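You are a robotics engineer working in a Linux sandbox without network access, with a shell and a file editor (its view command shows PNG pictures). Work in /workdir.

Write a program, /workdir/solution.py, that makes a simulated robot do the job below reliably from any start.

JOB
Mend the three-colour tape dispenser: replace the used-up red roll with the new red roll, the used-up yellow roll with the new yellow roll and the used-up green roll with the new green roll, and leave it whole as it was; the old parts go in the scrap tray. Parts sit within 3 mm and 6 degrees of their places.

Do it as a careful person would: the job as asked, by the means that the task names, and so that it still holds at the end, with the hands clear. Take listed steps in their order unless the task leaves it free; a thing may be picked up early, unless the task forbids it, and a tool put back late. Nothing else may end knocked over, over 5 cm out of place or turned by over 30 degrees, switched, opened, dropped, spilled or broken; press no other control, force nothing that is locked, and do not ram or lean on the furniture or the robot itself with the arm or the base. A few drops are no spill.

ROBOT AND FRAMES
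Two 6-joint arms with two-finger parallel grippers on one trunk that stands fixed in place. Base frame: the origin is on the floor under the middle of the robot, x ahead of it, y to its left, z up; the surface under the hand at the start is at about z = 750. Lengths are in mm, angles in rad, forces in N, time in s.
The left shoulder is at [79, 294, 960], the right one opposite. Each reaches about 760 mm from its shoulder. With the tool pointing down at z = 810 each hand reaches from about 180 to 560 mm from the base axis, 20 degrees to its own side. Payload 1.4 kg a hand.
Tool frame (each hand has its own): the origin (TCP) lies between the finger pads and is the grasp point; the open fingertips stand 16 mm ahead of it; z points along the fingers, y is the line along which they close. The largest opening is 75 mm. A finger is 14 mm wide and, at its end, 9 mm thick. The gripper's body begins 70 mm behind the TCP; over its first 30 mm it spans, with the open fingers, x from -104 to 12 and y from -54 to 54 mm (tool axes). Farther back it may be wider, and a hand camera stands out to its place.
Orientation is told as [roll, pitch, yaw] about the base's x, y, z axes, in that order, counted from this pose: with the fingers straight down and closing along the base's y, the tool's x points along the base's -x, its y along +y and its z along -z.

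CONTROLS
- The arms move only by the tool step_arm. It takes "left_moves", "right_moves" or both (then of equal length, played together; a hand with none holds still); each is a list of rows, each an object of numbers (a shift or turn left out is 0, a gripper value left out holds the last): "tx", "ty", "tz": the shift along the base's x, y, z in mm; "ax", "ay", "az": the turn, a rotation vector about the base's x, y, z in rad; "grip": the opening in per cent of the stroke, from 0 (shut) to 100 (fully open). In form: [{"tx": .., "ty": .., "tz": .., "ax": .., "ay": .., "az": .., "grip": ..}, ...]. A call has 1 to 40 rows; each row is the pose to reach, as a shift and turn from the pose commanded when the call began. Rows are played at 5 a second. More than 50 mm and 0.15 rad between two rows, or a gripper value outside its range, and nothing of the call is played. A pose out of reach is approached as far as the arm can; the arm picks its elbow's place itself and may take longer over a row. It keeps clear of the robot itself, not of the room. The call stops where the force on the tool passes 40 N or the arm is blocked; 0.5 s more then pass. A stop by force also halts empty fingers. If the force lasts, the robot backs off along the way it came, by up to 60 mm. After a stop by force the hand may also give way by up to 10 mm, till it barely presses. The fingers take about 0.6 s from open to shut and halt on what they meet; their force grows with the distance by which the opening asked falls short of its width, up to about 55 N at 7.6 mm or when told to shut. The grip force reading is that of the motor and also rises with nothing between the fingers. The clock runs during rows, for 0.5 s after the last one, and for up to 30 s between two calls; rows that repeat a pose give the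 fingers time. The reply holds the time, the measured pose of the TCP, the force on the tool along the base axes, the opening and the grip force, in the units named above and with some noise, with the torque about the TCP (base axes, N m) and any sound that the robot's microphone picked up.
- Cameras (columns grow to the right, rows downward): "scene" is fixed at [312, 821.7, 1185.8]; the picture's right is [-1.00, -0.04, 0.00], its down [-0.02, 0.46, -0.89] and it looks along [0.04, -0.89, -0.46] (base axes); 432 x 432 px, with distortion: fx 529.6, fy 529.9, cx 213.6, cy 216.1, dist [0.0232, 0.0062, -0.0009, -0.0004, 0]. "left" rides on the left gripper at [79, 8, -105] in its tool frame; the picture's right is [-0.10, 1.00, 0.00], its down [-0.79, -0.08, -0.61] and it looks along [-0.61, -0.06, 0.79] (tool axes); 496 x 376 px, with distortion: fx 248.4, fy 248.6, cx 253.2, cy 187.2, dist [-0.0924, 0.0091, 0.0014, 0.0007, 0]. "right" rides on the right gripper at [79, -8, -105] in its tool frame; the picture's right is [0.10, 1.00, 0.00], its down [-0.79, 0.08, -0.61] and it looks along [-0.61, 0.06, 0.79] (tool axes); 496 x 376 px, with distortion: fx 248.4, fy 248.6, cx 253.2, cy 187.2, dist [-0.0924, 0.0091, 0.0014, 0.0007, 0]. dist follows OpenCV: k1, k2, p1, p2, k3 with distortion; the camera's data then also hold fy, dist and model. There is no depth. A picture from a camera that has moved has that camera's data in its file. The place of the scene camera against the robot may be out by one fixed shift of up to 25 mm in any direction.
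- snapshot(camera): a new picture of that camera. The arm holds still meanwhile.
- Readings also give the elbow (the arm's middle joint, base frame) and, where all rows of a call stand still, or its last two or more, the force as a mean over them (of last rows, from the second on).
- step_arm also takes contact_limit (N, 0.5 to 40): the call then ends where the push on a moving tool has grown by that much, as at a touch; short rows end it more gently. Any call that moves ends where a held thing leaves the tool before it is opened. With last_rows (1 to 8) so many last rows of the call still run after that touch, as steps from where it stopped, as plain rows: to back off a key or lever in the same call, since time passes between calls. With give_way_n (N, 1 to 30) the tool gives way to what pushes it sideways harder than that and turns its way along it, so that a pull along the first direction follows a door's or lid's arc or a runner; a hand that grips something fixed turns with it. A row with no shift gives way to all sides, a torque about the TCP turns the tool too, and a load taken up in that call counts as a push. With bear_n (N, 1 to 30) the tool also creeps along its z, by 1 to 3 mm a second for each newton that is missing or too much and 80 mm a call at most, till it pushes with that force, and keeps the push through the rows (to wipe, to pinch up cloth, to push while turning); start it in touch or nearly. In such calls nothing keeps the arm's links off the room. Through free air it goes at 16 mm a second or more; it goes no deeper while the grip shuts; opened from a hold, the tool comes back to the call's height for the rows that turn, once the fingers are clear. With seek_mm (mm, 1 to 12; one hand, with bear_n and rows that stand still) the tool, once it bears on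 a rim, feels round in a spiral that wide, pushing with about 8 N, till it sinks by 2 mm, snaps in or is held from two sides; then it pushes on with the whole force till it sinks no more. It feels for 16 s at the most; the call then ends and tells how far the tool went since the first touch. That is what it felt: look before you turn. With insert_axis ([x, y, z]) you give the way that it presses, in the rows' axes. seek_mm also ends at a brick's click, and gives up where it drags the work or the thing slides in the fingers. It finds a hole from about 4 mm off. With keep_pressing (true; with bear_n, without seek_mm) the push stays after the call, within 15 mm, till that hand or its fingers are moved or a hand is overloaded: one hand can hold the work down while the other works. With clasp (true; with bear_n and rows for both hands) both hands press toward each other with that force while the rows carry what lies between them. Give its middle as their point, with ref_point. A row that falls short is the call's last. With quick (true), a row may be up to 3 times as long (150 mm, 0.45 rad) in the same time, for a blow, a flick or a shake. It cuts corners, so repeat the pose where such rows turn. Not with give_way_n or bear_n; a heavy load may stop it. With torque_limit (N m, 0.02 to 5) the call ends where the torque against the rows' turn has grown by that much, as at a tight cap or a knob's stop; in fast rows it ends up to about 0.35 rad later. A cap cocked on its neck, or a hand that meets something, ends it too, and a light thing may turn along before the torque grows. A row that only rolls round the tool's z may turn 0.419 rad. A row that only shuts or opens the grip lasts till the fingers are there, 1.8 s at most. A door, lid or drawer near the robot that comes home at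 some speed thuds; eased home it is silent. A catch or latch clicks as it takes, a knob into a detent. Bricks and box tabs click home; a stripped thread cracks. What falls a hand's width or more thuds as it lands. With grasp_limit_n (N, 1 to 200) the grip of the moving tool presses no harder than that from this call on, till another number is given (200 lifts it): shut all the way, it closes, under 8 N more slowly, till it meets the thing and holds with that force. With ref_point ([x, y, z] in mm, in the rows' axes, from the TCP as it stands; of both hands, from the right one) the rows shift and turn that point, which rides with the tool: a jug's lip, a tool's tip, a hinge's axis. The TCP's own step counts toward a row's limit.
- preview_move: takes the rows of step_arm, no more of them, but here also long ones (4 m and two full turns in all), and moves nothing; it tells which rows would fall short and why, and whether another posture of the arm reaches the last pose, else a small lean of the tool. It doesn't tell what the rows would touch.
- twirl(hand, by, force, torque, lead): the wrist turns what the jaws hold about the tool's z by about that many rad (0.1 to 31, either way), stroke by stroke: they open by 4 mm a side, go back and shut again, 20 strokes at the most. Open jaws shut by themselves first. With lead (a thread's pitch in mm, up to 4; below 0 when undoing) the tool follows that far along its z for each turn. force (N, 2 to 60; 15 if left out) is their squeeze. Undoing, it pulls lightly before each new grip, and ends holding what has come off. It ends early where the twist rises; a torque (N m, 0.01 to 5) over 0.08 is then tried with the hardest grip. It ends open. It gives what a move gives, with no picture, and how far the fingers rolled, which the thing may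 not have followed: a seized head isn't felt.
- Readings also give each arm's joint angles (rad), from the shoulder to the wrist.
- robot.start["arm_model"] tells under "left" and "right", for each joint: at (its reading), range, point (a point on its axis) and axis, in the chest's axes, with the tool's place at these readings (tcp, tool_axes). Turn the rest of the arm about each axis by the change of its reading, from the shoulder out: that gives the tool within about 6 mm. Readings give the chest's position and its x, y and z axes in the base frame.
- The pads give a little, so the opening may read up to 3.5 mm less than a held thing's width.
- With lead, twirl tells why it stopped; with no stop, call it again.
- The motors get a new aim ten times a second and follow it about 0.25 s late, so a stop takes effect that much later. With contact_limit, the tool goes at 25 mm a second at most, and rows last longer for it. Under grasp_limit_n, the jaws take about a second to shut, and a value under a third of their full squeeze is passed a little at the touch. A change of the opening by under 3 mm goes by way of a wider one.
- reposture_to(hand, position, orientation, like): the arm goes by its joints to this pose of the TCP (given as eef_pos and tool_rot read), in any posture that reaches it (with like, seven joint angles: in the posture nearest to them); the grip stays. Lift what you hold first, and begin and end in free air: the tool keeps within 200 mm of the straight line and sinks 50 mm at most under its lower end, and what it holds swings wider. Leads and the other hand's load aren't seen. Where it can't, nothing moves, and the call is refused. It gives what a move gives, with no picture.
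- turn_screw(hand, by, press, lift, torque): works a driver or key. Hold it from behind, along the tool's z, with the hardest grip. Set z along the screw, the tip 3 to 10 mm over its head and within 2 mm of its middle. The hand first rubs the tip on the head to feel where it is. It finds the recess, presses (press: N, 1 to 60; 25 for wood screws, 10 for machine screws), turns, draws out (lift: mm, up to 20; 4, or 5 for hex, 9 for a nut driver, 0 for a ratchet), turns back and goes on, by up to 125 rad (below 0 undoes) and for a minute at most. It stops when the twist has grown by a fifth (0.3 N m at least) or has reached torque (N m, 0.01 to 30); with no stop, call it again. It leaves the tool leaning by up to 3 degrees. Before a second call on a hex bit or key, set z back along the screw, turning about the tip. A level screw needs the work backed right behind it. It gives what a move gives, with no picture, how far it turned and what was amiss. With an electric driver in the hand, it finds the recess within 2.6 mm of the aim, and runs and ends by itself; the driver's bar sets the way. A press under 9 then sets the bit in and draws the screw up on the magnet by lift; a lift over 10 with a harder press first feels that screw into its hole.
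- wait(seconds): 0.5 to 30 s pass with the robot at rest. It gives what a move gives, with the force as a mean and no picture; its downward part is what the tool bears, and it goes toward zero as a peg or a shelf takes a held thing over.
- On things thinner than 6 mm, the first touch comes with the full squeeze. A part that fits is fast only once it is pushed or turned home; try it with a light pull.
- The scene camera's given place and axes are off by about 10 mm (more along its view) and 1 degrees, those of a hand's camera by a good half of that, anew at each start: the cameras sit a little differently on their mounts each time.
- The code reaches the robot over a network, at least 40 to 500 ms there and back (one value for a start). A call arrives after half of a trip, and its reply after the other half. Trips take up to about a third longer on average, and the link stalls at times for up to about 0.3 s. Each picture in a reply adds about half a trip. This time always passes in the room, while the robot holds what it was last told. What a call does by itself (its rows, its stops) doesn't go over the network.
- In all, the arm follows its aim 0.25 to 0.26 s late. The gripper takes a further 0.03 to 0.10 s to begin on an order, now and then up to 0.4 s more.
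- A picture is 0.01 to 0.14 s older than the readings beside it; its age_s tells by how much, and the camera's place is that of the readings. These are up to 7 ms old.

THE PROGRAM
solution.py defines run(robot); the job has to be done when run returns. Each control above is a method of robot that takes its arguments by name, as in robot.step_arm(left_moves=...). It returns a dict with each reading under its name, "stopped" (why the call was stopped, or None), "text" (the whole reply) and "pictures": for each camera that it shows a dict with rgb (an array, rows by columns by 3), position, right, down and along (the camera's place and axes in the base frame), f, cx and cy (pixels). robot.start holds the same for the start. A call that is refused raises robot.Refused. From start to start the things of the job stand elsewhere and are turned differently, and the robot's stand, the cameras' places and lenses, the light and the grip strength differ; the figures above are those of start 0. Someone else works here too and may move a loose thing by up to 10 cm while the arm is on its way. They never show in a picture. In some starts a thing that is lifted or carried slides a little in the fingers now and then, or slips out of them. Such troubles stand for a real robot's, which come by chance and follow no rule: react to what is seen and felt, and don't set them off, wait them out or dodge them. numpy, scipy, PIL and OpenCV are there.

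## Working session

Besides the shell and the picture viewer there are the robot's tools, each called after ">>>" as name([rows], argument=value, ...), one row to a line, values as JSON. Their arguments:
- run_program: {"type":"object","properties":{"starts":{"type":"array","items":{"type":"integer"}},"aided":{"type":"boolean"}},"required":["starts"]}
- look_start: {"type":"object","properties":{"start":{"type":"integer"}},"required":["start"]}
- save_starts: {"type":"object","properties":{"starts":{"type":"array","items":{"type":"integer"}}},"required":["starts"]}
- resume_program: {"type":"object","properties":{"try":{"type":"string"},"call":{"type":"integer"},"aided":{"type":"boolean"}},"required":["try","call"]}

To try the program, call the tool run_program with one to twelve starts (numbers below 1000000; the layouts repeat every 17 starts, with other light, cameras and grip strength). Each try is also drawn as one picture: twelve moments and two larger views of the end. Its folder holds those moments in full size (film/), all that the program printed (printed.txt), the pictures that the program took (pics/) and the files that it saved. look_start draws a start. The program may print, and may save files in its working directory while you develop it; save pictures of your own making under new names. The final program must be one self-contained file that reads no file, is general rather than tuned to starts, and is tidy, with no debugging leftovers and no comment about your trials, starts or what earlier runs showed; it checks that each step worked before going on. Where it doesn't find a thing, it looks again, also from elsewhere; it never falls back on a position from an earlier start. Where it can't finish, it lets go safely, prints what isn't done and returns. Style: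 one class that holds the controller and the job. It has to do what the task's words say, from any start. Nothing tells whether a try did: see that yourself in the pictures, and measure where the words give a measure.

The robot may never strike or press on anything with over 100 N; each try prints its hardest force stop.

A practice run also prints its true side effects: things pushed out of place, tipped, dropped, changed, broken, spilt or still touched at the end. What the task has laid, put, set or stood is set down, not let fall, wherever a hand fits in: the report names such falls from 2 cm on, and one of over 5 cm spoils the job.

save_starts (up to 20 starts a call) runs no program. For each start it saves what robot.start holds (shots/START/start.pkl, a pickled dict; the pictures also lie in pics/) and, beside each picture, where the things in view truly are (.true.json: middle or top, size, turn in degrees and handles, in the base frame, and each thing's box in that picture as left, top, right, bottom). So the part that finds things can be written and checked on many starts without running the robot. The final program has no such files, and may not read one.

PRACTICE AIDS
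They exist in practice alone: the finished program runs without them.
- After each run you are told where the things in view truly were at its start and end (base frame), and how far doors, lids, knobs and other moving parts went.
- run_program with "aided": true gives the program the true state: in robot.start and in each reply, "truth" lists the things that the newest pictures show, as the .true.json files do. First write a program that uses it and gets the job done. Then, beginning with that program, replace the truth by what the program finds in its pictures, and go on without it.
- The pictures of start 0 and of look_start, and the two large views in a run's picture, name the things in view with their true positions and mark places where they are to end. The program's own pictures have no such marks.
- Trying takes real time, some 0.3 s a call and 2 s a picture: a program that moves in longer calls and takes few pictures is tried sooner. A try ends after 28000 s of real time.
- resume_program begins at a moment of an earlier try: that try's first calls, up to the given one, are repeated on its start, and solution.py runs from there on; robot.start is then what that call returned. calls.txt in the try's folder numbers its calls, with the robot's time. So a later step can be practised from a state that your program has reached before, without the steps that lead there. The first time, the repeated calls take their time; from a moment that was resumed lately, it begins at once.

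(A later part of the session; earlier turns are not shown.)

```bash
cd /workdir && ls && wc -l src/*.py && cat solution.py && ls runs | tail -20
```

```text
C
H
L
S
S2
V
__pycache__
base.py
dev.py
drops.off
fit0.py
fit1.pkl
fit1.py
fit2.py
fit3.py
fit4.py
fit5.pkl
fit5.py
lg.py
lk.py
mock.py
mont.py
old
pics
reach.py
runs
shots
show_truth.py
solution.py
src
start0
sub.py
t_34.py
t_a.py
t_bay.py
t_bias.py
t_black.py
t_black2.py
t_body.py
t_cost.py
t_creep.py
t_edge.py
t_edge2.py
t_find.py
t_geo.py
t_guard.py
t_guard2.py
t_guard3.py
t_hand.py
t_held.py
t_ho.py
t_insp.py
t_lag.py
t_loose.py
t_loose2.py
t_meet.py
t_moved.py
t_nose.py
t_nose2.py
t_paint.py
t_paint2.py
t_paint3.py
t_paint4.py
t_pairs.py
t_pairs2.py
t_pairs3.py
t_plan.py
t_roles.py
t_room.py
t_room2.py
t_sp.py
t_sp2.py
t_spot.py
t_tray.py
v
vis.py
x_body.py
x_body2.py
x_drop.py
x_lag.py
zoom.py
  212 src/a_geometry.py
  144 src/b_vision.py
  227 src/c_models.py
  189 src/d_find.py
  237 src/e_robot.py
  325 src/f_see.py
  209 src/g_plan.py
  364 src/h_job.py
 1907 total
import sys; sys.path.insert(0,'/workdir')
from dev import run
028_start17
028_start18
028_start19
028_start20
028_start21
028_start22
028_start23
028_start24
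029_start102
029_start103
029_start104
029_start105
029_start106
029_start107
029_start108
029_start109
029_start110
029_start111
029_start112
029_start113
```

```bash
cd /workdir && cat src/a_geometry.py src/b_vision.py
```

```text
"""Change the three rolls of a three-colour tape dispenser with two arms."""
from collections import Counter
from contextlib import suppress
from functools import lru_cache
from itertools import chain, islice, product
from types import SimpleNamespace as Record

import cv2
import numpy as np
from scipy.spatial import ConvexHull
from scipy.spatial.transform import Rotation

# Lengths are in mm. Poses are 4 x 4 matrices. Rolls, cores and spindles have their axis along
# their own x, which points from the spindle's nose to its collar. The dispenser's frame has its
# origin in the middle spindle, x along the spindles, y toward the cutters and z up.
COLOURS = ("red", "yellow", "green")
BAY = {"red": 54.0, "yellow": 0.0, "green": -54.0}
TABLE = 750.0
AXLE_HEIGHT = 45.0
ROLL, CORE, BORE, HALF = 27.0, 17.0, 13.0, 9.5
DRUM, COLLAR, NOSE, SPINDLE, PIN = 12.5, 15.0, 15.5, 18.5, 24.5
TRAY = Record(half=np.array([85.0, 65.0]), floor=4.0, rim=25.0)
STROKE = 75.0
GLOSS = 0.35  # A shiny mantle mirrors its surroundings at the edges and looks this much thinner.
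X, Y, Z = np.eye(3)
SIDE = {"left": 1, "right": -1}


# ---------------------------------------------------------------------------------- geometry

def unit(v):
    v = np.asarray(v, float)
    return v / np.maximum(np.linalg.norm(v, axis=-1, keepdims=True), 1e-9)


def norm(v):
    return float(np.linalg.norm(v))


def turn(vector):
    return cv2.Rodrigues(np.asarray(vector, float))[0]


def turn_of(matrix):
    return Rotation.from_matrix(matrix[:3, :3]).as_rotvec()


def pose(rotation=np.eye(3), at=(0, 0, 0)):
    T = np.eye(4)
    T[:3, :3], T[:3, 3] = rotation, at
    return T


def shift(vector):
    return pose(at=vector)


def spin(axis, degrees):
    return pose(turn(unit(axis) * np.radians(degrees)))


def inverse(T):
    return pose(T[:3, :3].T, -T[:3, :3].T @ T[:3, 3])


def apply(T, points):
    return np.asarray(points, float) @ T[:3, :3].T + T[:3, 3]


def axis_pose(at, axis, up):
    """The pose at a point with its x along the axis and its z as near to `up` as can be."""
    x = unit(axis)
    z = unit(up - x * (x @ up))
    return pose(np.c_[x, np.cross(z, x), z], at)


def blend(A, B, share):
    rotation = turn(turn_of(B @ inverse(A)) * share) @ A[:3, :3]
    return pose(rotation, A[:3, 3] + (B[:3, 3] - A[:3, 3]) * share)


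def difference(A, B):
    """The shift and the turn that lead from B to A."""
    return np.r_[A[:3, 3] - B[:3, 3], turn_of(A @ inverse(B))]


def apart(A, B):
    """The distance and the angle (rad) between two poses."""
    return norm(A[:3, 3] - B[:3, 3]), norm(turn_of(A @ inverse(B)))


def angle(a, b):
    return float(np.degrees(np.arccos(np.clip(unit(a) @ unit(b), -1, 1))))


def cheapest(options):
    """From pairs of a cost and a choice, the choice that costs least; None if there is none."""
    return min(options, key=lambda option: option[0], default=(0, None))[1]


def lattice(*spans):
    axes = [np.arange(-int(reach / step), int(reach / step) + 1) * step for reach, step in spans]
    return np.stack(np.meshgrid(*axes, indexing="ij"), -1).reshape(-1, len(axes))


def solid(corners, grow=0.0):
    """A convex body as rows of planes (n, d), with n.p + d < 0 inside."""
    planes = np.unique(ConvexHull(np.asarray(corners, float)).equations.round(5), axis=0)
    return planes - [0, 0, 0, grow]


def box(low, high):
    return np.r_[np.c_[np.eye(3), -np.asarray(high, float)], np.c_[-np.eye(3), low]]


def cylinder(radius, start, end, grow=0.0, sides=20):
    t = np.arange(sides) * 2 * np.pi / sides
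    mantle = np.c_[np.zeros(sides), np.cos(t), np.sin(t), np.full(sides, -radius)]
    return np.r_[mantle, [[-1, 0, 0, start], [1, 0, 0, -end]]] - [0, 0, 0, grow]


def moved(T, solids):
    back = inverse(T)
    return [planes @ back for planes in solids]


def clearance(points, solids):
    """About the least distance between the points and the solids; below zero inside."""
    return min([(points @ s[:, :3].T + s[:, 3]).max(1).min() for s in solids], default=999.0)


def entry(points, planes):
    """At which share of its way from the origin each point's ray enters a solid; infinite if never."""
    slope = points @ planes[:, :3].T
    slope = np.where(np.abs(slope) < 1e-9, 1e-9, slope)
    shares = -planes[:, 3] / slope
    enters = np.where(slope < 0, shares, 0).max(1)
    return np.where(enters < np.where(slope > 0, shares, np.inf).min(1), enters, np.inf)


# -------------------------------------------------------------------------------- kinematics

def make_arm(model, chest):
    """An arm that turns, bends three times in an upright plane, leans out of it and rolls."""
    used = [i for i, axis in enumerate(model["axis"]) if norm(axis) > 0.5]
    u, _, vt = np.linalg.svd(np.array(model["tool_axes"]).T)
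    points, axes = apply(chest, model["point"])[used], unit(np.array(model["axis"])[used] @ chest[:3, :3].T)
    tool = chest @ pose(u @ vt, model["tcp"])
    wrist = points[5] + axes[5] * ((points[4] - points[5]) @ axes[5])
    flat, sense = unit((wrist - points[0]) * (1, 1, 0)) + 1j * Z, -np.sign(axes[0][2])
    arm = Record(used=used, zero=np.array(model["at"])[used], range=np.array(model["range"])[used],
                 points=points, axes=axes, tool=tool, wrist=apply(inverse(tool), wrist),
                 shoulder=(points[1] - points[0]) @ flat, links=np.abs(np.diff(points[1:4] @ flat)),
                 offset=(wrist - points[3]) @ flat / (sense * axes[4] @ flat),
                 senses=np.array([sense, 1, 1, 1, sense, sense]))
    arm.start = link_angles(arm, tool)
    return arm


def link_angles(arm, T):
    """The joints' angles, but for their zeros, at one or many poses of the tool."""
    x, z = T[..., :3, 0], T[..., :3, 2]
    wrist = T[..., :3, :3] @ arm.wrist + T[..., :3, 3] - arm.points[0]
    out = unit(wrist * (1, 1, 0))
    across, flat = np.cross(Z, out), out + 1j * Z
    ahead = unit(np.cross(z, across))
    hand, (upper, fore) = (ahead * flat).sum(-1), arm.links
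    span = (wrist * flat).sum(-1) - arm.shoulder - arm.offset * hand
    bend = np.arccos(np.clip((upper ** 2 + abs(span) ** 2 - fore ** 2) / (2 * upper * abs(span)), -1, 1))
    first = np.angle(span) + bend
    second = np.angle(span - upper * np.exp(1j * first))
    return np.stack([-np.arctan2(out[..., 1], out[..., 0]), -first, first - second, second - np.angle(hand),
                     np.arcsin(np.clip((z * across).sum(-1), -1, 1)),
                     np.arctan2((np.cross(ahead, x) * z).sum(-1), -(ahead * x).sum(-1))], -1)


def solve(arm, T):
    """The joint angles for one or many poses of the tool."""
    q, middle = arm.zero + arm.senses * (link_angles(arm, T) - arm.start), arm.range.mean(1)
    return (q - middle + np.pi) % (2 * np.pi) - np.pi + middle


def margin(arm, q):
    """How far (rad) joint angles are from their limits and from a straight elbow."""
    return np.minimum(np.minimum(q - arm.range[:, 0], arm.range[:, 1] - q).min(-1), q[..., 2] - 0.4)


def forward(arm, q):
    """The tool's pose, and a point and the direction of each joint's axis."""
    R, t, points, axes = np.eye(3), np.zeros(3), [], []
    for point, axis, change in zip(arm.points, arm.axes, q - arm.zero):
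        points.append(R @ point + t)
        axes.append(R @ axis)
        R = R @ turn(axis * change)
        t = points[-1] - R @ point
    return pose(R, t) @ arm.tool, np.array(points), np.array(axes)


def joint_loads(arm, q):
    """A rough guess of the torque (N m) that the arm's weight puts on each joint."""
    T, points, axes = forward(arm, q)
    masses = [(1, points[1:3].mean(0), 1.2), (2, points[2:4].mean(0), 1.0),
              (3, points[3:5].mean(0), 0.45), (5, apply(T, (-40, 0, -120)), 1.0)]
    return np.array([sum(axes[j] @ np.cross(at - points[j], -Z * 9.81e-3 * mass)
                         for link, at, mass in masses if link >= j) for j in range(6)])


def joint_errors(terms, loads):
    """True less read joint angles: an offset, a sag under load and the play taken up by it."""
    offset, sag, play = np.reshape(terms, (3, 6))
    return offset + sag * loads + play * np.tanh(loads / 0.1)


# ------------------------------------------------------------------- fitting edges in pictures
# A model maps the eye's place (in the model's frame) to its edges and its solids. Edges are four
# arrays: points, directions, the way to the edge's inner side, and the change of colour that is
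# expected on going there (zero for any).

LIGHT, DARK, ANY = np.ones(3) / 3, -np.ones(3) / 3, np.zeros(3)
HUE = {"red": np.array([0.8, -0.6, -0.2]), "yellow": np.array([0.4, 0.3, -0.7]),
       "green": np.array([-0.7, 0.8, -0.1])}


def make_view(picture):
    u, _, vt = np.linalg.svd(np.c_[picture["right"], picture["down"], picture["along"]])
    image = np.asarray(picture["rgb"], np.float32)
    sample = image[:int(0.45 * len(image))].reshape(-1, 3)
    return Record(image=image * (120 / max(np.percentile(sample.mean(1), 70), 40)),
                  camera=pose(u @ vt, picture["position"]), solids=[], slopes={}, tapes={},
                  focal=np.array([picture["f"], picture.get("fy", picture["f"])]),
                  centre=np.array([picture["cx"], picture["cy"]]),
                  dist=np.array(picture.get("dist", np.zeros(5)), float))


def project(view, points):
    depth = np.maximum(points[..., 2], 1.0)
    x, y = points[..., 0] / depth, points[..., 1] / depth
    k1, k2, p1, p2, k3 = view.dist
    r = np.minimum(x * x + y * y, 3.0)
    bent = [x * k + 2 * p1 * x * y + p2 * (r + 2 * x * x), y * k + p1 * (r + 2 * y * y) + 2 * p2 * x * y]
    return np.stack(bent, -1) * view.focal + view.centre


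def on_level(view, pixels, height):
    """Where the rays of the pixels meet a level plane, in the base frame."""
    K = np.array([[view.focal[0], 0, view.centre[0]], [0, view.focal[1], view.centre[1]], [0, 0, 1]])
    flat = cv2.undistortPoints(np.asarray(pixels, float).reshape(-1, 1, 2), K, view.dist)[:, 0]
    rays = np.c_[flat, np.ones(len(flat))] @ view.camera[:3, :3].T
    eye = view.camera[:3, 3]
    return eye + rays * ((height - eye[2]) / np.minimum(rays[:, 2:], -1e-3))


def in_sight(view, points, solids=(), border=4):
    """The pixels of points given in the camera's frame, and which of them can be seen."""
    pixels = project(view, points)
    size = np.array(view.image.shape[1::-1])
    seen = (points[:, 2] > 20) & (pixels > border).all(1) & (pixels < size - 1 - border).all(1)
    for planes in [*solids, *view.solids]:
        seen[seen] = entry(points[seen], planes) >= 1
    return pixels, seen


def visible_edges(view, model, T):
    (points, along, inward, change), solids = model(inverse(T)[:3, 3])
    pixels, seen = in_sight(view, apply(T, points), moved(T, solids))
    points, along, inward, change, pixels = (a[seen] for a in (points, along, inward, change, pixels))
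    normals = unit(project(view, apply(T, points + 0.1 * along)) - pixels)[:, ::-1] * [-1, 1]
    inside = project(view, apply(T, points + 0.1 * inward)) - pixels
    return points, pixels, normals * np.where((inside * normals).sum(1) < 0, -1, 1)[:, None], change


def edge_strength(step, change):
    return np.where(np.abs(change).sum(-1) > 0, (step * change).sum(-1), np.abs(step).mean(-1))


def search_edges(view, pixels, normals, change, reach):
    """The offsets and strengths of the four best edges along each normal."""
    offsets = np.arange(-reach - 1.5, reach + 1.51, 0.5)
    profile = 0
    for aside in (-1, 0, 1):
        at = (pixels + aside * normals[:, ::-1] * [-1, 1])[:, None] + normals[:, None] * offsets[:, None]
        profile += cv2.remap(view.image, at.astype(np.float32), None, cv2.INTER_LINEAR,
                             borderMode=cv2.BORDER_REPLICATE) / 3
    step = (profile[:, 4:] + profile[:, 3:-1] - profile[:, 1:-3] - profile[:, :-4]) / 2
    strength = edge_strength(step, change[:, None])
    a, b, c = strength[:, :-2], strength[:, 1:-1], strength[:, 2:]
    peaks = np.where((b > a) & (b >= c) & (b > 3), b, 0)
    places = offsets[3:-3] + np.clip(0.25 * (a - c) / np.minimum(a - 2 * b + c, -1e-6), -0.5, 0.5)
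    best = np.argsort(-peaks, 1)[:, :4]
    return np.take_along_axis(places, best, 1), np.take_along_axis(peaks, best, 1)


def track(view, model, start, slack, play, reaches=(5, 3, 2), prior=None):
    """Refine a pose (camera frame) that is known to about `slack` mm and `play` rad."""
    T, prior = start, start if prior is None else prior
    stiffness = np.diag(1 / np.repeat([slack, play], 3) ** 2)
    for reach in reaches:
        points, pixels, normals, change = visible_edges(view, model, T)
        if len(points) < 12:
            return Record(T=T, score=0.0, count=0)
        offsets, strength = search_edges(view, pixels, normals, change, reach)
        aims, rows = (pixels * normals).sum(1)[:, None] + offsets, np.arange(len(points))
        for k in range(6):
            sigma = max(0.5, 0.5 * reach * 0.75 ** k)
            placed = apply(T, points)
            pixels = project(view, placed)
            misses = aims - (pixels * normals).sum(1)[:, None]
            weights = np.minimum(strength / 25, 1) / (1 + (misses / sigma) ** 2) ** 2
            pick = weights.argmax(1)
            miss, weight = misses[rows, pick], weights[rows, pick] / (2 * sigma) ** 2
            G = np.stack([((project(view, placed + e / 20) - pixels) * normals).sum(1) * 20
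                          for e in np.eye(3)], 1)
            J = np.c_[G, np.cross(placed - T[:3, 3], G)]
            H = J.T @ (J * weight[:, None]) + stiffness
            step = np.linalg.solve(H, J.T @ (weight * miss) + stiffness @ difference(prior, T))
            T = pose(turn(step[3:]) @ T[:3, :3], T[:3, 3] + step[:3])
    good = (np.abs(miss) < 1) & (strength[rows, pick] > 5)
    return Record(T=T, score=good.mean(), count=good.sum(), spread=np.linalg.inv(H),
                  pixels=pixels, good=good)


def sweep(view, model, T, slack, keep, rough=False):
    """The poses within `slack` mm at which the model's edges lie best on the picture's, with scores."""
    points, _, normals, change = visible_edges(view, model, T)
    if len(points) < 12:
        return []
    size = max(norm(T[:3, 3]), 50) / view.focal[0]
    step = max(1.5 * size, slack / (5 if rough else 12))
    shifts = lattice((0 if rough else slack, max(4 * step, slack / 3)), (slack, step), (slack, step))
    shifts = apply(axis_pose((0, 0, 0), T[:3, 3], Y), shifts)
    blur = 1.5 if step < 2 * size else 2.5
    if blur not in view.slopes:
        soft = cv2.GaussianBlur(view.image, (0, 0), blur) * blur / 3.2
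        view.slopes[blur] = np.dstack([cv2.Sobel(soft, -1, 1, 0), cv2.Sobel(soft, -1, 0, 1)])
    few = np.unique(np.linspace(0, len(points) - 1, 100).astype(int))
    pixels = np.rint(project(view, apply(T, points[few]) + shifts[:, None])).astype(int)
    pixels = np.clip(pixels, 0, np.array(view.image.shape[1::-1]) - 1)
    either = ~change[few].any(1)
    weights = normals[few, :, None] * np.where(either[:, None], LIGHT, change[few])[:, None]
    strength = np.einsum("spk,pk->sp", view.slopes[blur][pixels[..., 1], pixels[..., 0]], weights.reshape(-1, 6))
    scores = np.clip(np.where(either, abs(strength), strength) / 20, -0.3, 1).sum(1) / (len(few) + 20)
    found = []
    for _ in range(keep):
        best = scores.argmax()
        found.append(Record(T=shift(shifts[best]) @ T, score=scores[best]))
        scores[np.abs(pixels - pixels[best]).max((1, 2)) < 3 * blur] = -1
    return found


def fit(view, model, guess, slack, play, keep=3):
    """Find a model within `slack` mm of a guessed pose in the camera's frame."""
    starts = [guess] + [start.T for start in sweep(view, model, guess, slack, keep)]
    fits = [track(view, model, T, slack, play, prior=guess) for T in starts]
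    return max(fits, key=lambda f: f.count * f.score)
```

```bash
cd /workdir && cat src/c_models.py src/d_find.py
```

```text
# ------------------------------------------------------------------------ shapes of the things

def lines(items, step, trim=1.0):
    """Edges along straight lines, each given as start, end, inner side and change of colour."""
    rows = []
    for start, end, inward, change in items:
        start, span = np.array(start, float), np.subtract(end, start)
        count = max(1, round((norm(span) - 2 * trim) / step) + 1)
        for t in np.linspace(trim, norm(span) - trim, count + 2)[1:-1]:
            rows.append([start + unit(span) * t, unit(span), inward, change])
    return tuple(np.array(rows, float).reshape(-1, 4, 3).transpose(1, 0, 2))


def arc(eye, radius, place, inward, change, facing=(-1.0, 1.0)):
    """Edges on a circle round x where the mantle faces the eye so much; inward is (x, radial)."""
    t = np.linspace(0, 2 * np.pi, int(3.2 * radius), endpoint=False)
    out = np.c_[np.zeros(len(t)), np.cos(t), np.sin(t)]
    toward = (unit(eye - out * radius - X * place) * out).sum(1)
    out = out[(toward > facing[0]) & (toward < facing[1])]
    return (out * radius + X * place, np.cross(X, out), out * inward[1] + X * inward[0],
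            np.tile(change, (len(out), 1)))


def flanks(eye, radius, start, end, change):
    """The two straight edges in a cylinder's outline."""
    distance, items = np.hypot(eye[1], eye[2]), []
    for side in (-1, 1) if distance > radius + 1 else ():
        t = np.arctan2(eye[2], eye[1]) + side * np.arccos(radius / distance)
        out = np.array([0, np.cos(t), np.sin(t)])
        items.append((out * radius + X * start, out * radius + X * end, -out, change))
    return lines(items, 2.0, 0.0)


def rims(eye, radius, start, end, change):
    """The round edges in a cylinder's outline."""
    return [arc(eye, radius, place, (0, -1), change, (-1, -0.05)) if side * (eye[0] - place) > 0
            else arc(eye, radius, place, (-side, 0), change, (0.1, 1))
            for side, place in ((-1, start), (1, end))]


def joined(parts):
    return tuple(np.concatenate(arrays) for arrays in zip(*parts))


def parts_of(radius, spindle):
    """A new roll, a used-up core or a bare spindle as cylinders: radius, start, end and material.
    `spindle` tells how far a spindle stands out of its home in a ring; it is None without one."""
    parts = {ROLL: [(ROLL, -HALF, HALF, "tape"), (CORE, -HALF - 0.1, HALF + 0.1, "card")],
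             CORE: [(CORE, -HALF, HALF, "card"), (CORE + 0.1, -3.2, 3.2, "tape")], DRUM: []}[radius]
    if spindle is None:
        return parts + [(BORE, -HALF - 0.2, HALF + 0.2, "air")]
    return parts + [(r, start + spindle, end + spindle, "black")
                    for r, start, end in ((DRUM, -NOSE, HALF), (COLLAR, HALF, SPINDLE), (2.5, -PIN, PIN))]


def round_model(colour, radius, spindle):
    """The edges of what `parts_of` describes."""
    hue, parts = HUE[colour], parts_of(radius, spindle)
    solids = [cylinder(r, start, end, -0.7) for r, start, end, _ in parts[:1] + parts[1 + (radius > DRUM):]]

    def model(eye):
        face, outline, edges = np.sign(eye[0]) * HALF, hue if radius == ROLL else ANY, []
        if radius > DRUM:
            edges += rims(eye, radius, -HALF, HALF, outline)
            edges.append(flanks(eye, radius, -HALF, HALF, outline))
        if radius == ROLL:
            edges.append(arc(eye, CORE, face, (0, 1), hue * 0.5 + DARK * 0.7))
        if radius == CORE:
            edges += [arc(eye, CORE, side * 3.2, (-side, 0), hue + DARK * 0.36, (0.12, 1)) for side in (-1, 1)]
        if spindle is None:
            edges.append(arc(eye, BORE, face, (0, 1), LIGHT))
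        else:
            drum, collar = ((r - GLOSS, start, end, DARK) for r, start, end, _ in parts[-3:-1])
            edges += [rims(eye, *drum)[0], flanks(eye, *drum), flanks(eye, *collar), rims(eye, *collar)[1]]
        return joined(edges), solids
    return model


def dispenser_shape():
    half, base, slot = 7.35, -30.7, 3.7
    outer = 81 + half
    wall = [(-46.5, -8.8), (-25, 12), (-7.9, 12), (7.9, 12), (24, 12), (50, -0.3)]
    brow, foot = np.array([0, 84.8, -0.3]), np.array([0, 97.3, base])
    items, solids = [], []
    for x in (-81, -27, 27, 81):
        for side in (-1, 1):
            face = x + side * half
            items += [((face, *wall[k]), (face, *wall[k + 1]), -side * X, LIGHT if abs(face) < 85 else ANY)
                      for k in (0, 1, 3, 4)]
            items.append(((x - half, side * 7.9, 12), (x + half, side * 7.9, 12), side * Y, LIGHT))
        for outline in ([(-46.5, base), *wall[:3], (-slot, 5.4), (-slot, base)],
                        [(slot, base), (slot, 5.4), *wall[3:], (50, base)],
                        [(-slot, base), (slot, base), (slot, -2.5), (-slot, -2.5)]):
            solids.append(solid([(x + side * half, *p) for p in outline for side in (-1, 1)], -0.4))
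    front = [(50, base), wall[-1], brow[1:], foot[1:]]
    solids.append(solid([(side * outer, *p) for p in front for side in (-1, 1)], -0.4))
    for colour, x in BAY.items():
        items.append(((x - 27 + half, *wall[-1]), (x + 27 - half, *wall[-1]), Y, LIGHT))
        left, right, hue = X * (x - 13.9), X * (x + 13.9), HUE[colour]
        for a, b in ((np.array([0, 54, -0.3]), np.array([0, 72, -0.3])),
                     (brow + (foot - brow) * 0.22 + Y * 0.3, brow + (foot - brow) * 0.77 + Y * 0.3)):
            items += [(a + left, a + right, b - a, hue), (b + left, b + right, a - b, hue),
                      (a + left, b + left, X, hue), (a + right, b + right, -X, hue)]
    for side in (-1, 1):
        items.append(((side * outer, -46.5, base), foot + side * outer * X, Z, LIGHT))
        items.append(((side * outer, *wall[-1]), brow + side * outer * X, -side * X, ANY))
    items.append((foot - outer * X, foot + outer * X, Z, LIGHT))
    return lines(items, 4.0, 0.0), solids + [box((-89.5, -54, -AXLE_HEIGHT), (89.5, 100, base - 1))]


DISPENSER_EDGES, DISPENSER_SOLIDS = dispenser_shape()
LABELS = [(0, 63, 0), (0, 91, -15)]
FINGER = [(6.5, 15, 2.7), (-6.4, 15, 2.7), (6.5, -12, 7.5), (-25.5, -12, 7.5), (6.5, -48, 22.4),
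          (-38, -30, 10), (6.5, -62, 24), (-62, -48, 14), (-100, -62, 14)]


def finger_model(width):
    """The outline of both fingers as their own camera sees it; FINGER holds x, z and thickness."""
    items = []
    for side in (-1, 1):
        def at(x, z, thick):
            return np.array([x, side * (width / 2 + thick), z])
        tip, heel = at(6.5, 15, 0), at(-6.4, 15, 0)
        items += [(tip, at(*FINGER[0]), -Z, DARK), (at(*FINGER[0]), at(*FINGER[2]), -side * Y, DARK),
                  (at(*FINGER[2]), at(6.5, -43, 20.3), -side * Y, DARK), (tip, heel, side * Y, DARK),
                  (heel, at(-32, -21, 0), side * Y, DARK)]
    edges = joined([lines(items, 2.0, 0.5), lines(items[::5], 0.4, 0.6)])
    return lambda eye: (edges, [])


def hand_parts(width):
    """The corners of a hand's two fingers, body, wrist and camera, in the tool's frame."""
    fingers = [np.array([(x, side * (width / 2 + k * thick), z) for x, z, thick in FINGER for k in (0, 1)])
               for side in (-1, 1)]
    corners = np.array([(x, y, z) for x in (-1, 1) for y in (-1, 1) for z in (-1, 1)])
    return fingers + [corners * half + middle for half, middle in (
        ((58, 56, 19), (-46, 0, -81)), ((34, 34, 55), (-45, 0, -155)), ((58, 19, 15), (46, 0, -116)))]


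@lru_cache(None)
def hand_shape(width):
    """A hand's convex parts, and points along their edges that are densest at the fingertips."""
    parts, points = hand_parts(width), []
    for finger in parts[:2]:
        for a, b in ((0, 2), (0, 12), (1, 5), (2, 16), (3, 17), (5, 13), (3, 7), (7, 17)):
            points.append(finger[a] + np.outer(np.linspace(0, 1, 14 if a < 4 < b else 5) ** 2, finger[b] - finger[a]))
    points += [part.mean(0) + lattice((1, 0.5), (1, 1), (1, 1)) * np.ptp(part, axis=0) / 2 for part in parts[2:]]
    body = parts[2].mean(0) + lattice((1, 0.2), (1, 0.2), (1, 1)) * np.ptp(parts[2], axis=0) / 2
    return Record(solids=[solid(part) for part in parts], points=np.concatenate(points), body=body)


def hand_solids(width, grow=0.0):
    return [planes - [0, 0, 0, grow] for planes in hand_shape(round(width)).solids]


def hand_points(width=STROKE):
    return hand_shape(round(width)).points


def bodies_apart(A, B):
    """How far the bodies of two hands are from where the robot itself would keep them apart."""
    shape = hand_shape(STROKE)
    return min(clearance(apply(T, shape.body), shape.solids[2:3]) for T in (inverse(A) @ B, inverse(B) @ A)) - 21


def hands_apart(A, width, B, other_width):
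    """The clearance between two hands."""
    return min(clearance(apply(inverse(B) @ A, hand_points(width)), hand_solids(other_width)),
               clearance(apply(inverse(A) @ B, hand_points(other_width)), hand_solids(width)), bodies_apart(A, B))


def nominal_camera(hand):
    right, along = unit([-0.0975 * SIDE[hand], 0.9952, 0]), np.array([-0.6091, -0.0596 * SIDE[hand], 0.7908])
    along = unit(along - right * (along @ right))
    return pose(np.c_[right, np.cross(along, right), along], (79.2, 7.7 * SIDE[hand], -104.3))


def in_hand(tilt, along, depth):
    """A thing's pose in the tool's frame: its axis is `tilt` degrees off the way back along the
    fingers, and the point `along` its axis lies `depth` ahead of the TCP."""
    axis = np.array([-np.sin(np.radians(tilt)), 0, -np.cos(np.radians(tilt))])
    return axis_pose(Z * depth - axis * along, axis, np.cross(axis, Y))


TRUNK = [box((-150, -445, 780), (160, 445, 852)), box((0, 250, 850), (110, 350, 1050)),
         box((0, -350, 850), (110, -250, 1050))]


def in_side_walls(points, *places):
    """Which points are so far aside of the desk's middle and of these places that a wall may stand there."""
    ys = [place[1, 3] for place in places]
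    low, high = min([-300] + ys) - 85, max([300] + ys) + 85
    return (points[:, 0] > 280) & (points[:, 2] < TABLE + 215) & ((points[:, 1] < low) | (points[:, 1] > high))


def make_thing(name, colour, radius, force, spindle):
    """`fast` tells whether a spindle has snapped into it, `shifted` whether it has been set down elsewhere,
    `hint` where to look if its place is lost; `sought` and `missed` count such searches, and the vain ones."""
    return Record(name=name, colour=colour, radius=radius, force=force, spindle=spindle, fast=spindle is not None,
                  place=None, shifted=False, hint=np.array([350, -250, TABLE]), sought=0, missed=0, done=False)


def model_of(thing):
    return round_model(thing.colour, thing.radius, thing.spindle)


def solids_of(thing):
    return [cylinder(r, start, end, 1) for r, start, end, _ in parts_of(thing.radius, thing.spindle)]


def resting_height(parts, axis):
    """How far a round thing's middle is above its lowest point."""
    return max(r * np.hypot(*axis[:2]) - min(start * axis[2], end * axis[2]) for r, start, end, _ in parts)


def girth(thing, grip):
    """The width of a thing where the pads meet it."""
    return 2 * (COLLAR if apply(inverse(grip), 10 * Z)[0] > HALF else thing.radius)


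def from_side(grip):
    return abs(grip[2, 0]) < 0.68


def from_nose(grip):
    return grip[2, 0] >= 0.68

# ------------------------------------------------------------------- finding things by colour

def tape_mask(view, colour):
    """Which pixels have one of the tapes' colours."""
    if not view.tapes:
        image = cv2.GaussianBlur(view.image, (0, 0), 0.8)
        level = image.mean(2)
        plain = (image.max(2) - image.min(2) < 0.3 * level) & (level > 60)
        if plain.any():
            image = image / unit(np.median(image[plain], 0))
        hue, saturation, value = cv2.split(cv2.cvtColor(np.float32(image / 441), cv2.COLOR_RGB2HSV))
        for name, middle, spread, least in zip(COLOURS, (0, 46, 135), (16, 12, 28), (0.42, 0.55, 0.38)):
            view.tapes[name] = (abs((hue - middle + 180) % 360 - 180) < spread) & (saturation > least) & (value > 0.1)
    return view.tapes[colour]


def colour_blobs(view, colour):
    """The middles and areas of the patches of one of the tapes' colours."""
    _, _, stats, middles = cv2.connectedComponentsWithStats(np.uint8(tape_mask(view, colour)))
    return [(middle, stat[4]) for middle, stat in zip(middles[1:], stats[1:]) if stat[4] >= 10]


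def on_desk(point):
    return 120 < point[0] < 760 and abs(point[1]) < 620


def dispenser_guesses(view):
    """Poses of the dispenser that rows of red, yellow and green patches suggest."""
    guesses = []
    for _, ahead, height in (*LABELS, (0, 0, 10)):
        spots = {}
        for colour in COLOURS:
            pixels = [middle for middle, _ in colour_blobs(view, colour)]
            places = on_level(view, pixels, TABLE + AXLE_HEIGHT + height) if pixels else []
            spots[colour] = [p for p in places if on_desk(p)]
        for red in spots["red"]:
            for green in spots["green"]:
                middle = (red + green) / 2
                if abs(norm(red - green) - 108) < 22 and any(norm(p - middle) < 12 for p in spots["yellow"]):
                    guess = axis_pose(middle, red - green, Z) @ shift((0, -ahead, -height))
                    if all(apart(guess, other)[0] > 10 for other in guesses):
                        guesses.append(guess)
    return guesses


def patches(view, thing):
    """Places, just above the desk, of patches that have the colour and about the size of a thing."""
    if thing.radius == DRUM:
        grey, seen = top_view(view, CELLS, TABLE + DRUM, np.log(view.image.mean(2) + 15))
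        grey = np.where(seen, grey, np.log(135))
        contrast = cv2.GaussianBlur(grey, (0, 0), 6) - cv2.GaussianBlur(grey, (0, 0), 2)
        peaks = (contrast == cv2.dilate(contrast, np.ones((7, 7)))) & (contrast > 0.15) & seen
        return [np.r_[cell, TABLE + DRUM] for cell in CELLS[peaks] if on_desk(cell) and cell[0] < FARTHEST]
    places, (least, most) = [], (300, 5500) if thing.radius == ROLL else (25, 500)
    for middle, area in colour_blobs(view, thing.colour):
        place = on_level(view, middle, TABLE + DRUM)[0]
        if on_desk(place) and least < area * (norm(place - view.camera[:3, 3]) / view.focal[0]) ** 2 < most:
            places.append(place)
    return places


def paint_match(view, colour, parts, T):
    """The share of a round thing's visible surface that looks like the material it should be,
    and the share of it that is visible."""
    rays = T[:3, 3] + lattice((42, 2), (42, 2), (0, 1))
    shares = np.array([entry(rays, planes) for planes in moved(T, [cylinder(*part[:3]) for part in parts])])
    hit = np.isfinite(shares.min(0))
    pixels, seen = in_sight(view, rays[hit] * shares.min(0)[hit, None])
    at = tuple(np.rint(pixels[seen]).astype(int).T[::-1])
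    material = np.array([part[3] for part in parts])[shares.argmin(0)[hit][seen]]
    tape, grey = tape_mask(view, colour), view.image[at].mean(1)
    ring = view.image[at][(material == "tape") | (material == "card")]
    level = np.percentile(ring.max(1), 70) if len(ring) > 10 else 120
    shade = np.select([material == "black", material == "card"],
                      [grey < max(0.58 * level, 45), grey > min(0.42 * level, 50)], True)
    agrees = np.where(material == "tape", cv2.dilate(np.uint8(tape), np.ones((3, 3)))[at] > 0, shade & ~tape[at])
    return agrees.sum() / (len(agrees) + 5), seen.sum() / (len(seen) + 1)


def agreement(found):
    """How well the edges and the colours of a fitted round thing agree with the picture."""
    return found.score * found.paint ** 2 * min(1, found.count / 40)


def at_rest(eye, place, floor):
    """The pose of a bare spindle put right by the floor it lies on; it is too small to tell its distance."""
    at, axis, parts = place[:3, 3], place[:3, 0], parts_of(DRUM, 0)
    rise = min((0.1, -0.92, -1), key=lambda rise: abs(np.arcsin(rise) - np.arcsin(axis[2])))
    if abs(rise - axis[2]) < 0.35:
        axis = unit(axis * (1, 1, 0)) * np.sqrt(1 - rise ** 2) + Z * rise
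    height = floor + resting_height(parts[:2] if rise == -1 else parts, axis)
    if abs(height - at[2]) > 11:
        return place
    return axis_pose(eye + (at - eye) * (height - eye[2]) / (at[2] - eye[2]), axis, place[:3, 2])


def top_view(view, cells, height, image):
    """An image of the view sampled at the cells of a level plane, and which cells it shows."""
    points = np.c_[cells.reshape(-1, 2), np.full(cells[..., 0].size, height)]
    pixels, seen = in_sight(view, apply(inverse(view.camera), points))
    pixels = pixels.reshape(cells.shape).astype(np.float32)
    return cv2.remap(image, pixels, None, cv2.INTER_LINEAR), seen.reshape(cells.shape[:2])


def tray_edges():
    items = []
    for k in (0, 1):
        for side in (-1, 1):
            out, along = side * np.eye(3)[k], np.eye(3)[1 - k] * (TRAY.half[1 - k] - 14)
            for height in (2, TRAY.rim - 1):
                middle = out * TRAY.half[k] + Z * height
                items.append((middle - along, middle + along, -out, DARK))
    return lines(items, 5.0)


def tray_model(eye, edges=tray_edges()):
    points, _, inward, _ = edges
    near_side = ((points - eye) * inward).sum(1) > 0
    outline = near_side == (points[:, 2] < TRAY.rim / 2)
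    return tuple(a[outline] for a in edges), []


CELL = 4.0
FARTHEST = 630.0  # No hand could work in a tray, or take a spindle, farther ahead.
CELLS = np.stack(np.meshgrid(np.arange(100, 780, CELL), np.arange(-640, 640, CELL), indexing="ij"), -1)


def tray_guesses(view):
    """Poses at which a dark patch of the scrap tray's size lies in lighter surroundings."""
    grey, seen = top_view(view, CELLS, TABLE + TRAY.rim / 2, view.image.mean(2))
    if seen.sum() < 1500:
        return []
    dark = np.where(seen, np.where(grey < 0.55 * np.percentile(grey[seen], 70), 1, -1), 0).astype(np.float32)
    offsets, found = lattice((140, CELL), (140, CELL)), []
    for degrees in range(0, 180, 10):
        local = offsets @ spin(Z, degrees)[:2, :2]
        beyond = (np.abs(local) - TRAY.half).max(1).reshape(71, 71)
        inner, outer = beyond < -6, (beyond > 14) & (beyond < 34)
        inside = cv2.filter2D(dark, -1, inner / np.float32(inner.sum()), borderType=cv2.BORDER_CONSTANT)
        around = cv2.filter2D(dark, -1, outer / np.float32(outer.sum()), borderType=cv2.BORDER_CONSTANT)
        match = (np.minimum(inside, -1.5 * around) + 0.3 * (inside - around)) * (CELLS[..., 0] < FARTHEST)
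        cell = np.unravel_index(match.argmax(), match.shape)
        found.append((match[cell], shift((*CELLS[cell], TABLE)) @ spin(Z, degrees)))
    return [T for match, T in sorted(found, key=lambda f: -f[0])[:3] if match > 0.6]


def desk_view(view, image):
    """An image of the view sampled at the desk's cells, and which of them it shows steeply enough."""
    (cells, seen), eye = top_view(view, CELLS, TABLE, image), view.camera[:3, 3]
    return cells, seen & cells_near(eye, 1.6 * (eye[2] - TABLE))


def sharp_cells(view):
    """Which cells of the desk a view shows, and on which it shows an edge that is no soft shadow."""
    fine, coarse = (cv2.GaussianBlur(view.image.mean(2), (0, 0), sigma) for sigma in (1, 2))
    sharpness, seen = desk_view(view, cv2.dilate(np.abs(fine - coarse) / (coarse + 20), np.ones((5, 5))))
    return cv2.erode(np.uint8(seen), np.ones((3, 3))) > 0, sharpness > 0.02


def bridged(cells):
    """Marked cells with the gaps in straight rows of them filled."""
    ends = [np.rint(7 * spin(Z, degrees)[:2, 0]).astype(int) for degrees in range(0, 180, 10)]
    rulers = [cv2.line(np.zeros((15, 15), np.uint8), (7 - end).tolist(), (7 + end).tolist(), 1) for end in ends]
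    return np.any([cv2.morphologyEx(np.uint8(cells), cv2.MORPH_CLOSE, ruler) for ruler in rulers], 0)


def bare_cells(view):
    """Which cells of the desk a view shows, and which of them look like its bare top."""
    soft = cv2.GaussianBlur(view.image, (0, 0), 1.3)
    slope = np.hypot(cv2.Sobel(soft, -1, 1, 0), cv2.Sobel(soft, -1, 0, 1)).max(2) / (8 * soft.mean(2) + 80)
    colour, seen = desk_view(view, soft)
    smooth = seen & (desk_view(view, slope)[0] < 0.018)
    sample = colour[smooth & (CELLS[..., 0] > 280) & (colour.mean(2) > 60)]
    if len(sample) < 200:
        return seen & False, seen & False
    ratio = colour / np.median(sample, 0)
    level = ratio.mean(2)
    return seen, smooth & (np.ptp(ratio, axis=2) < 0.16 * level) & (level > 0.62) & (level < 1.3)


def cells_near(point, radius):
    return np.linalg.norm(CELLS - point[:2], axis=2) < radius


def cell_of(points):
    index = np.rint((np.asarray(points)[..., :2] - CELLS[0, 0]) / CELL).astype(int)
    return tuple(np.moveaxis(np.clip(index, 0, np.array(CELLS.shape[:2]) - 1), -1, 0))
```

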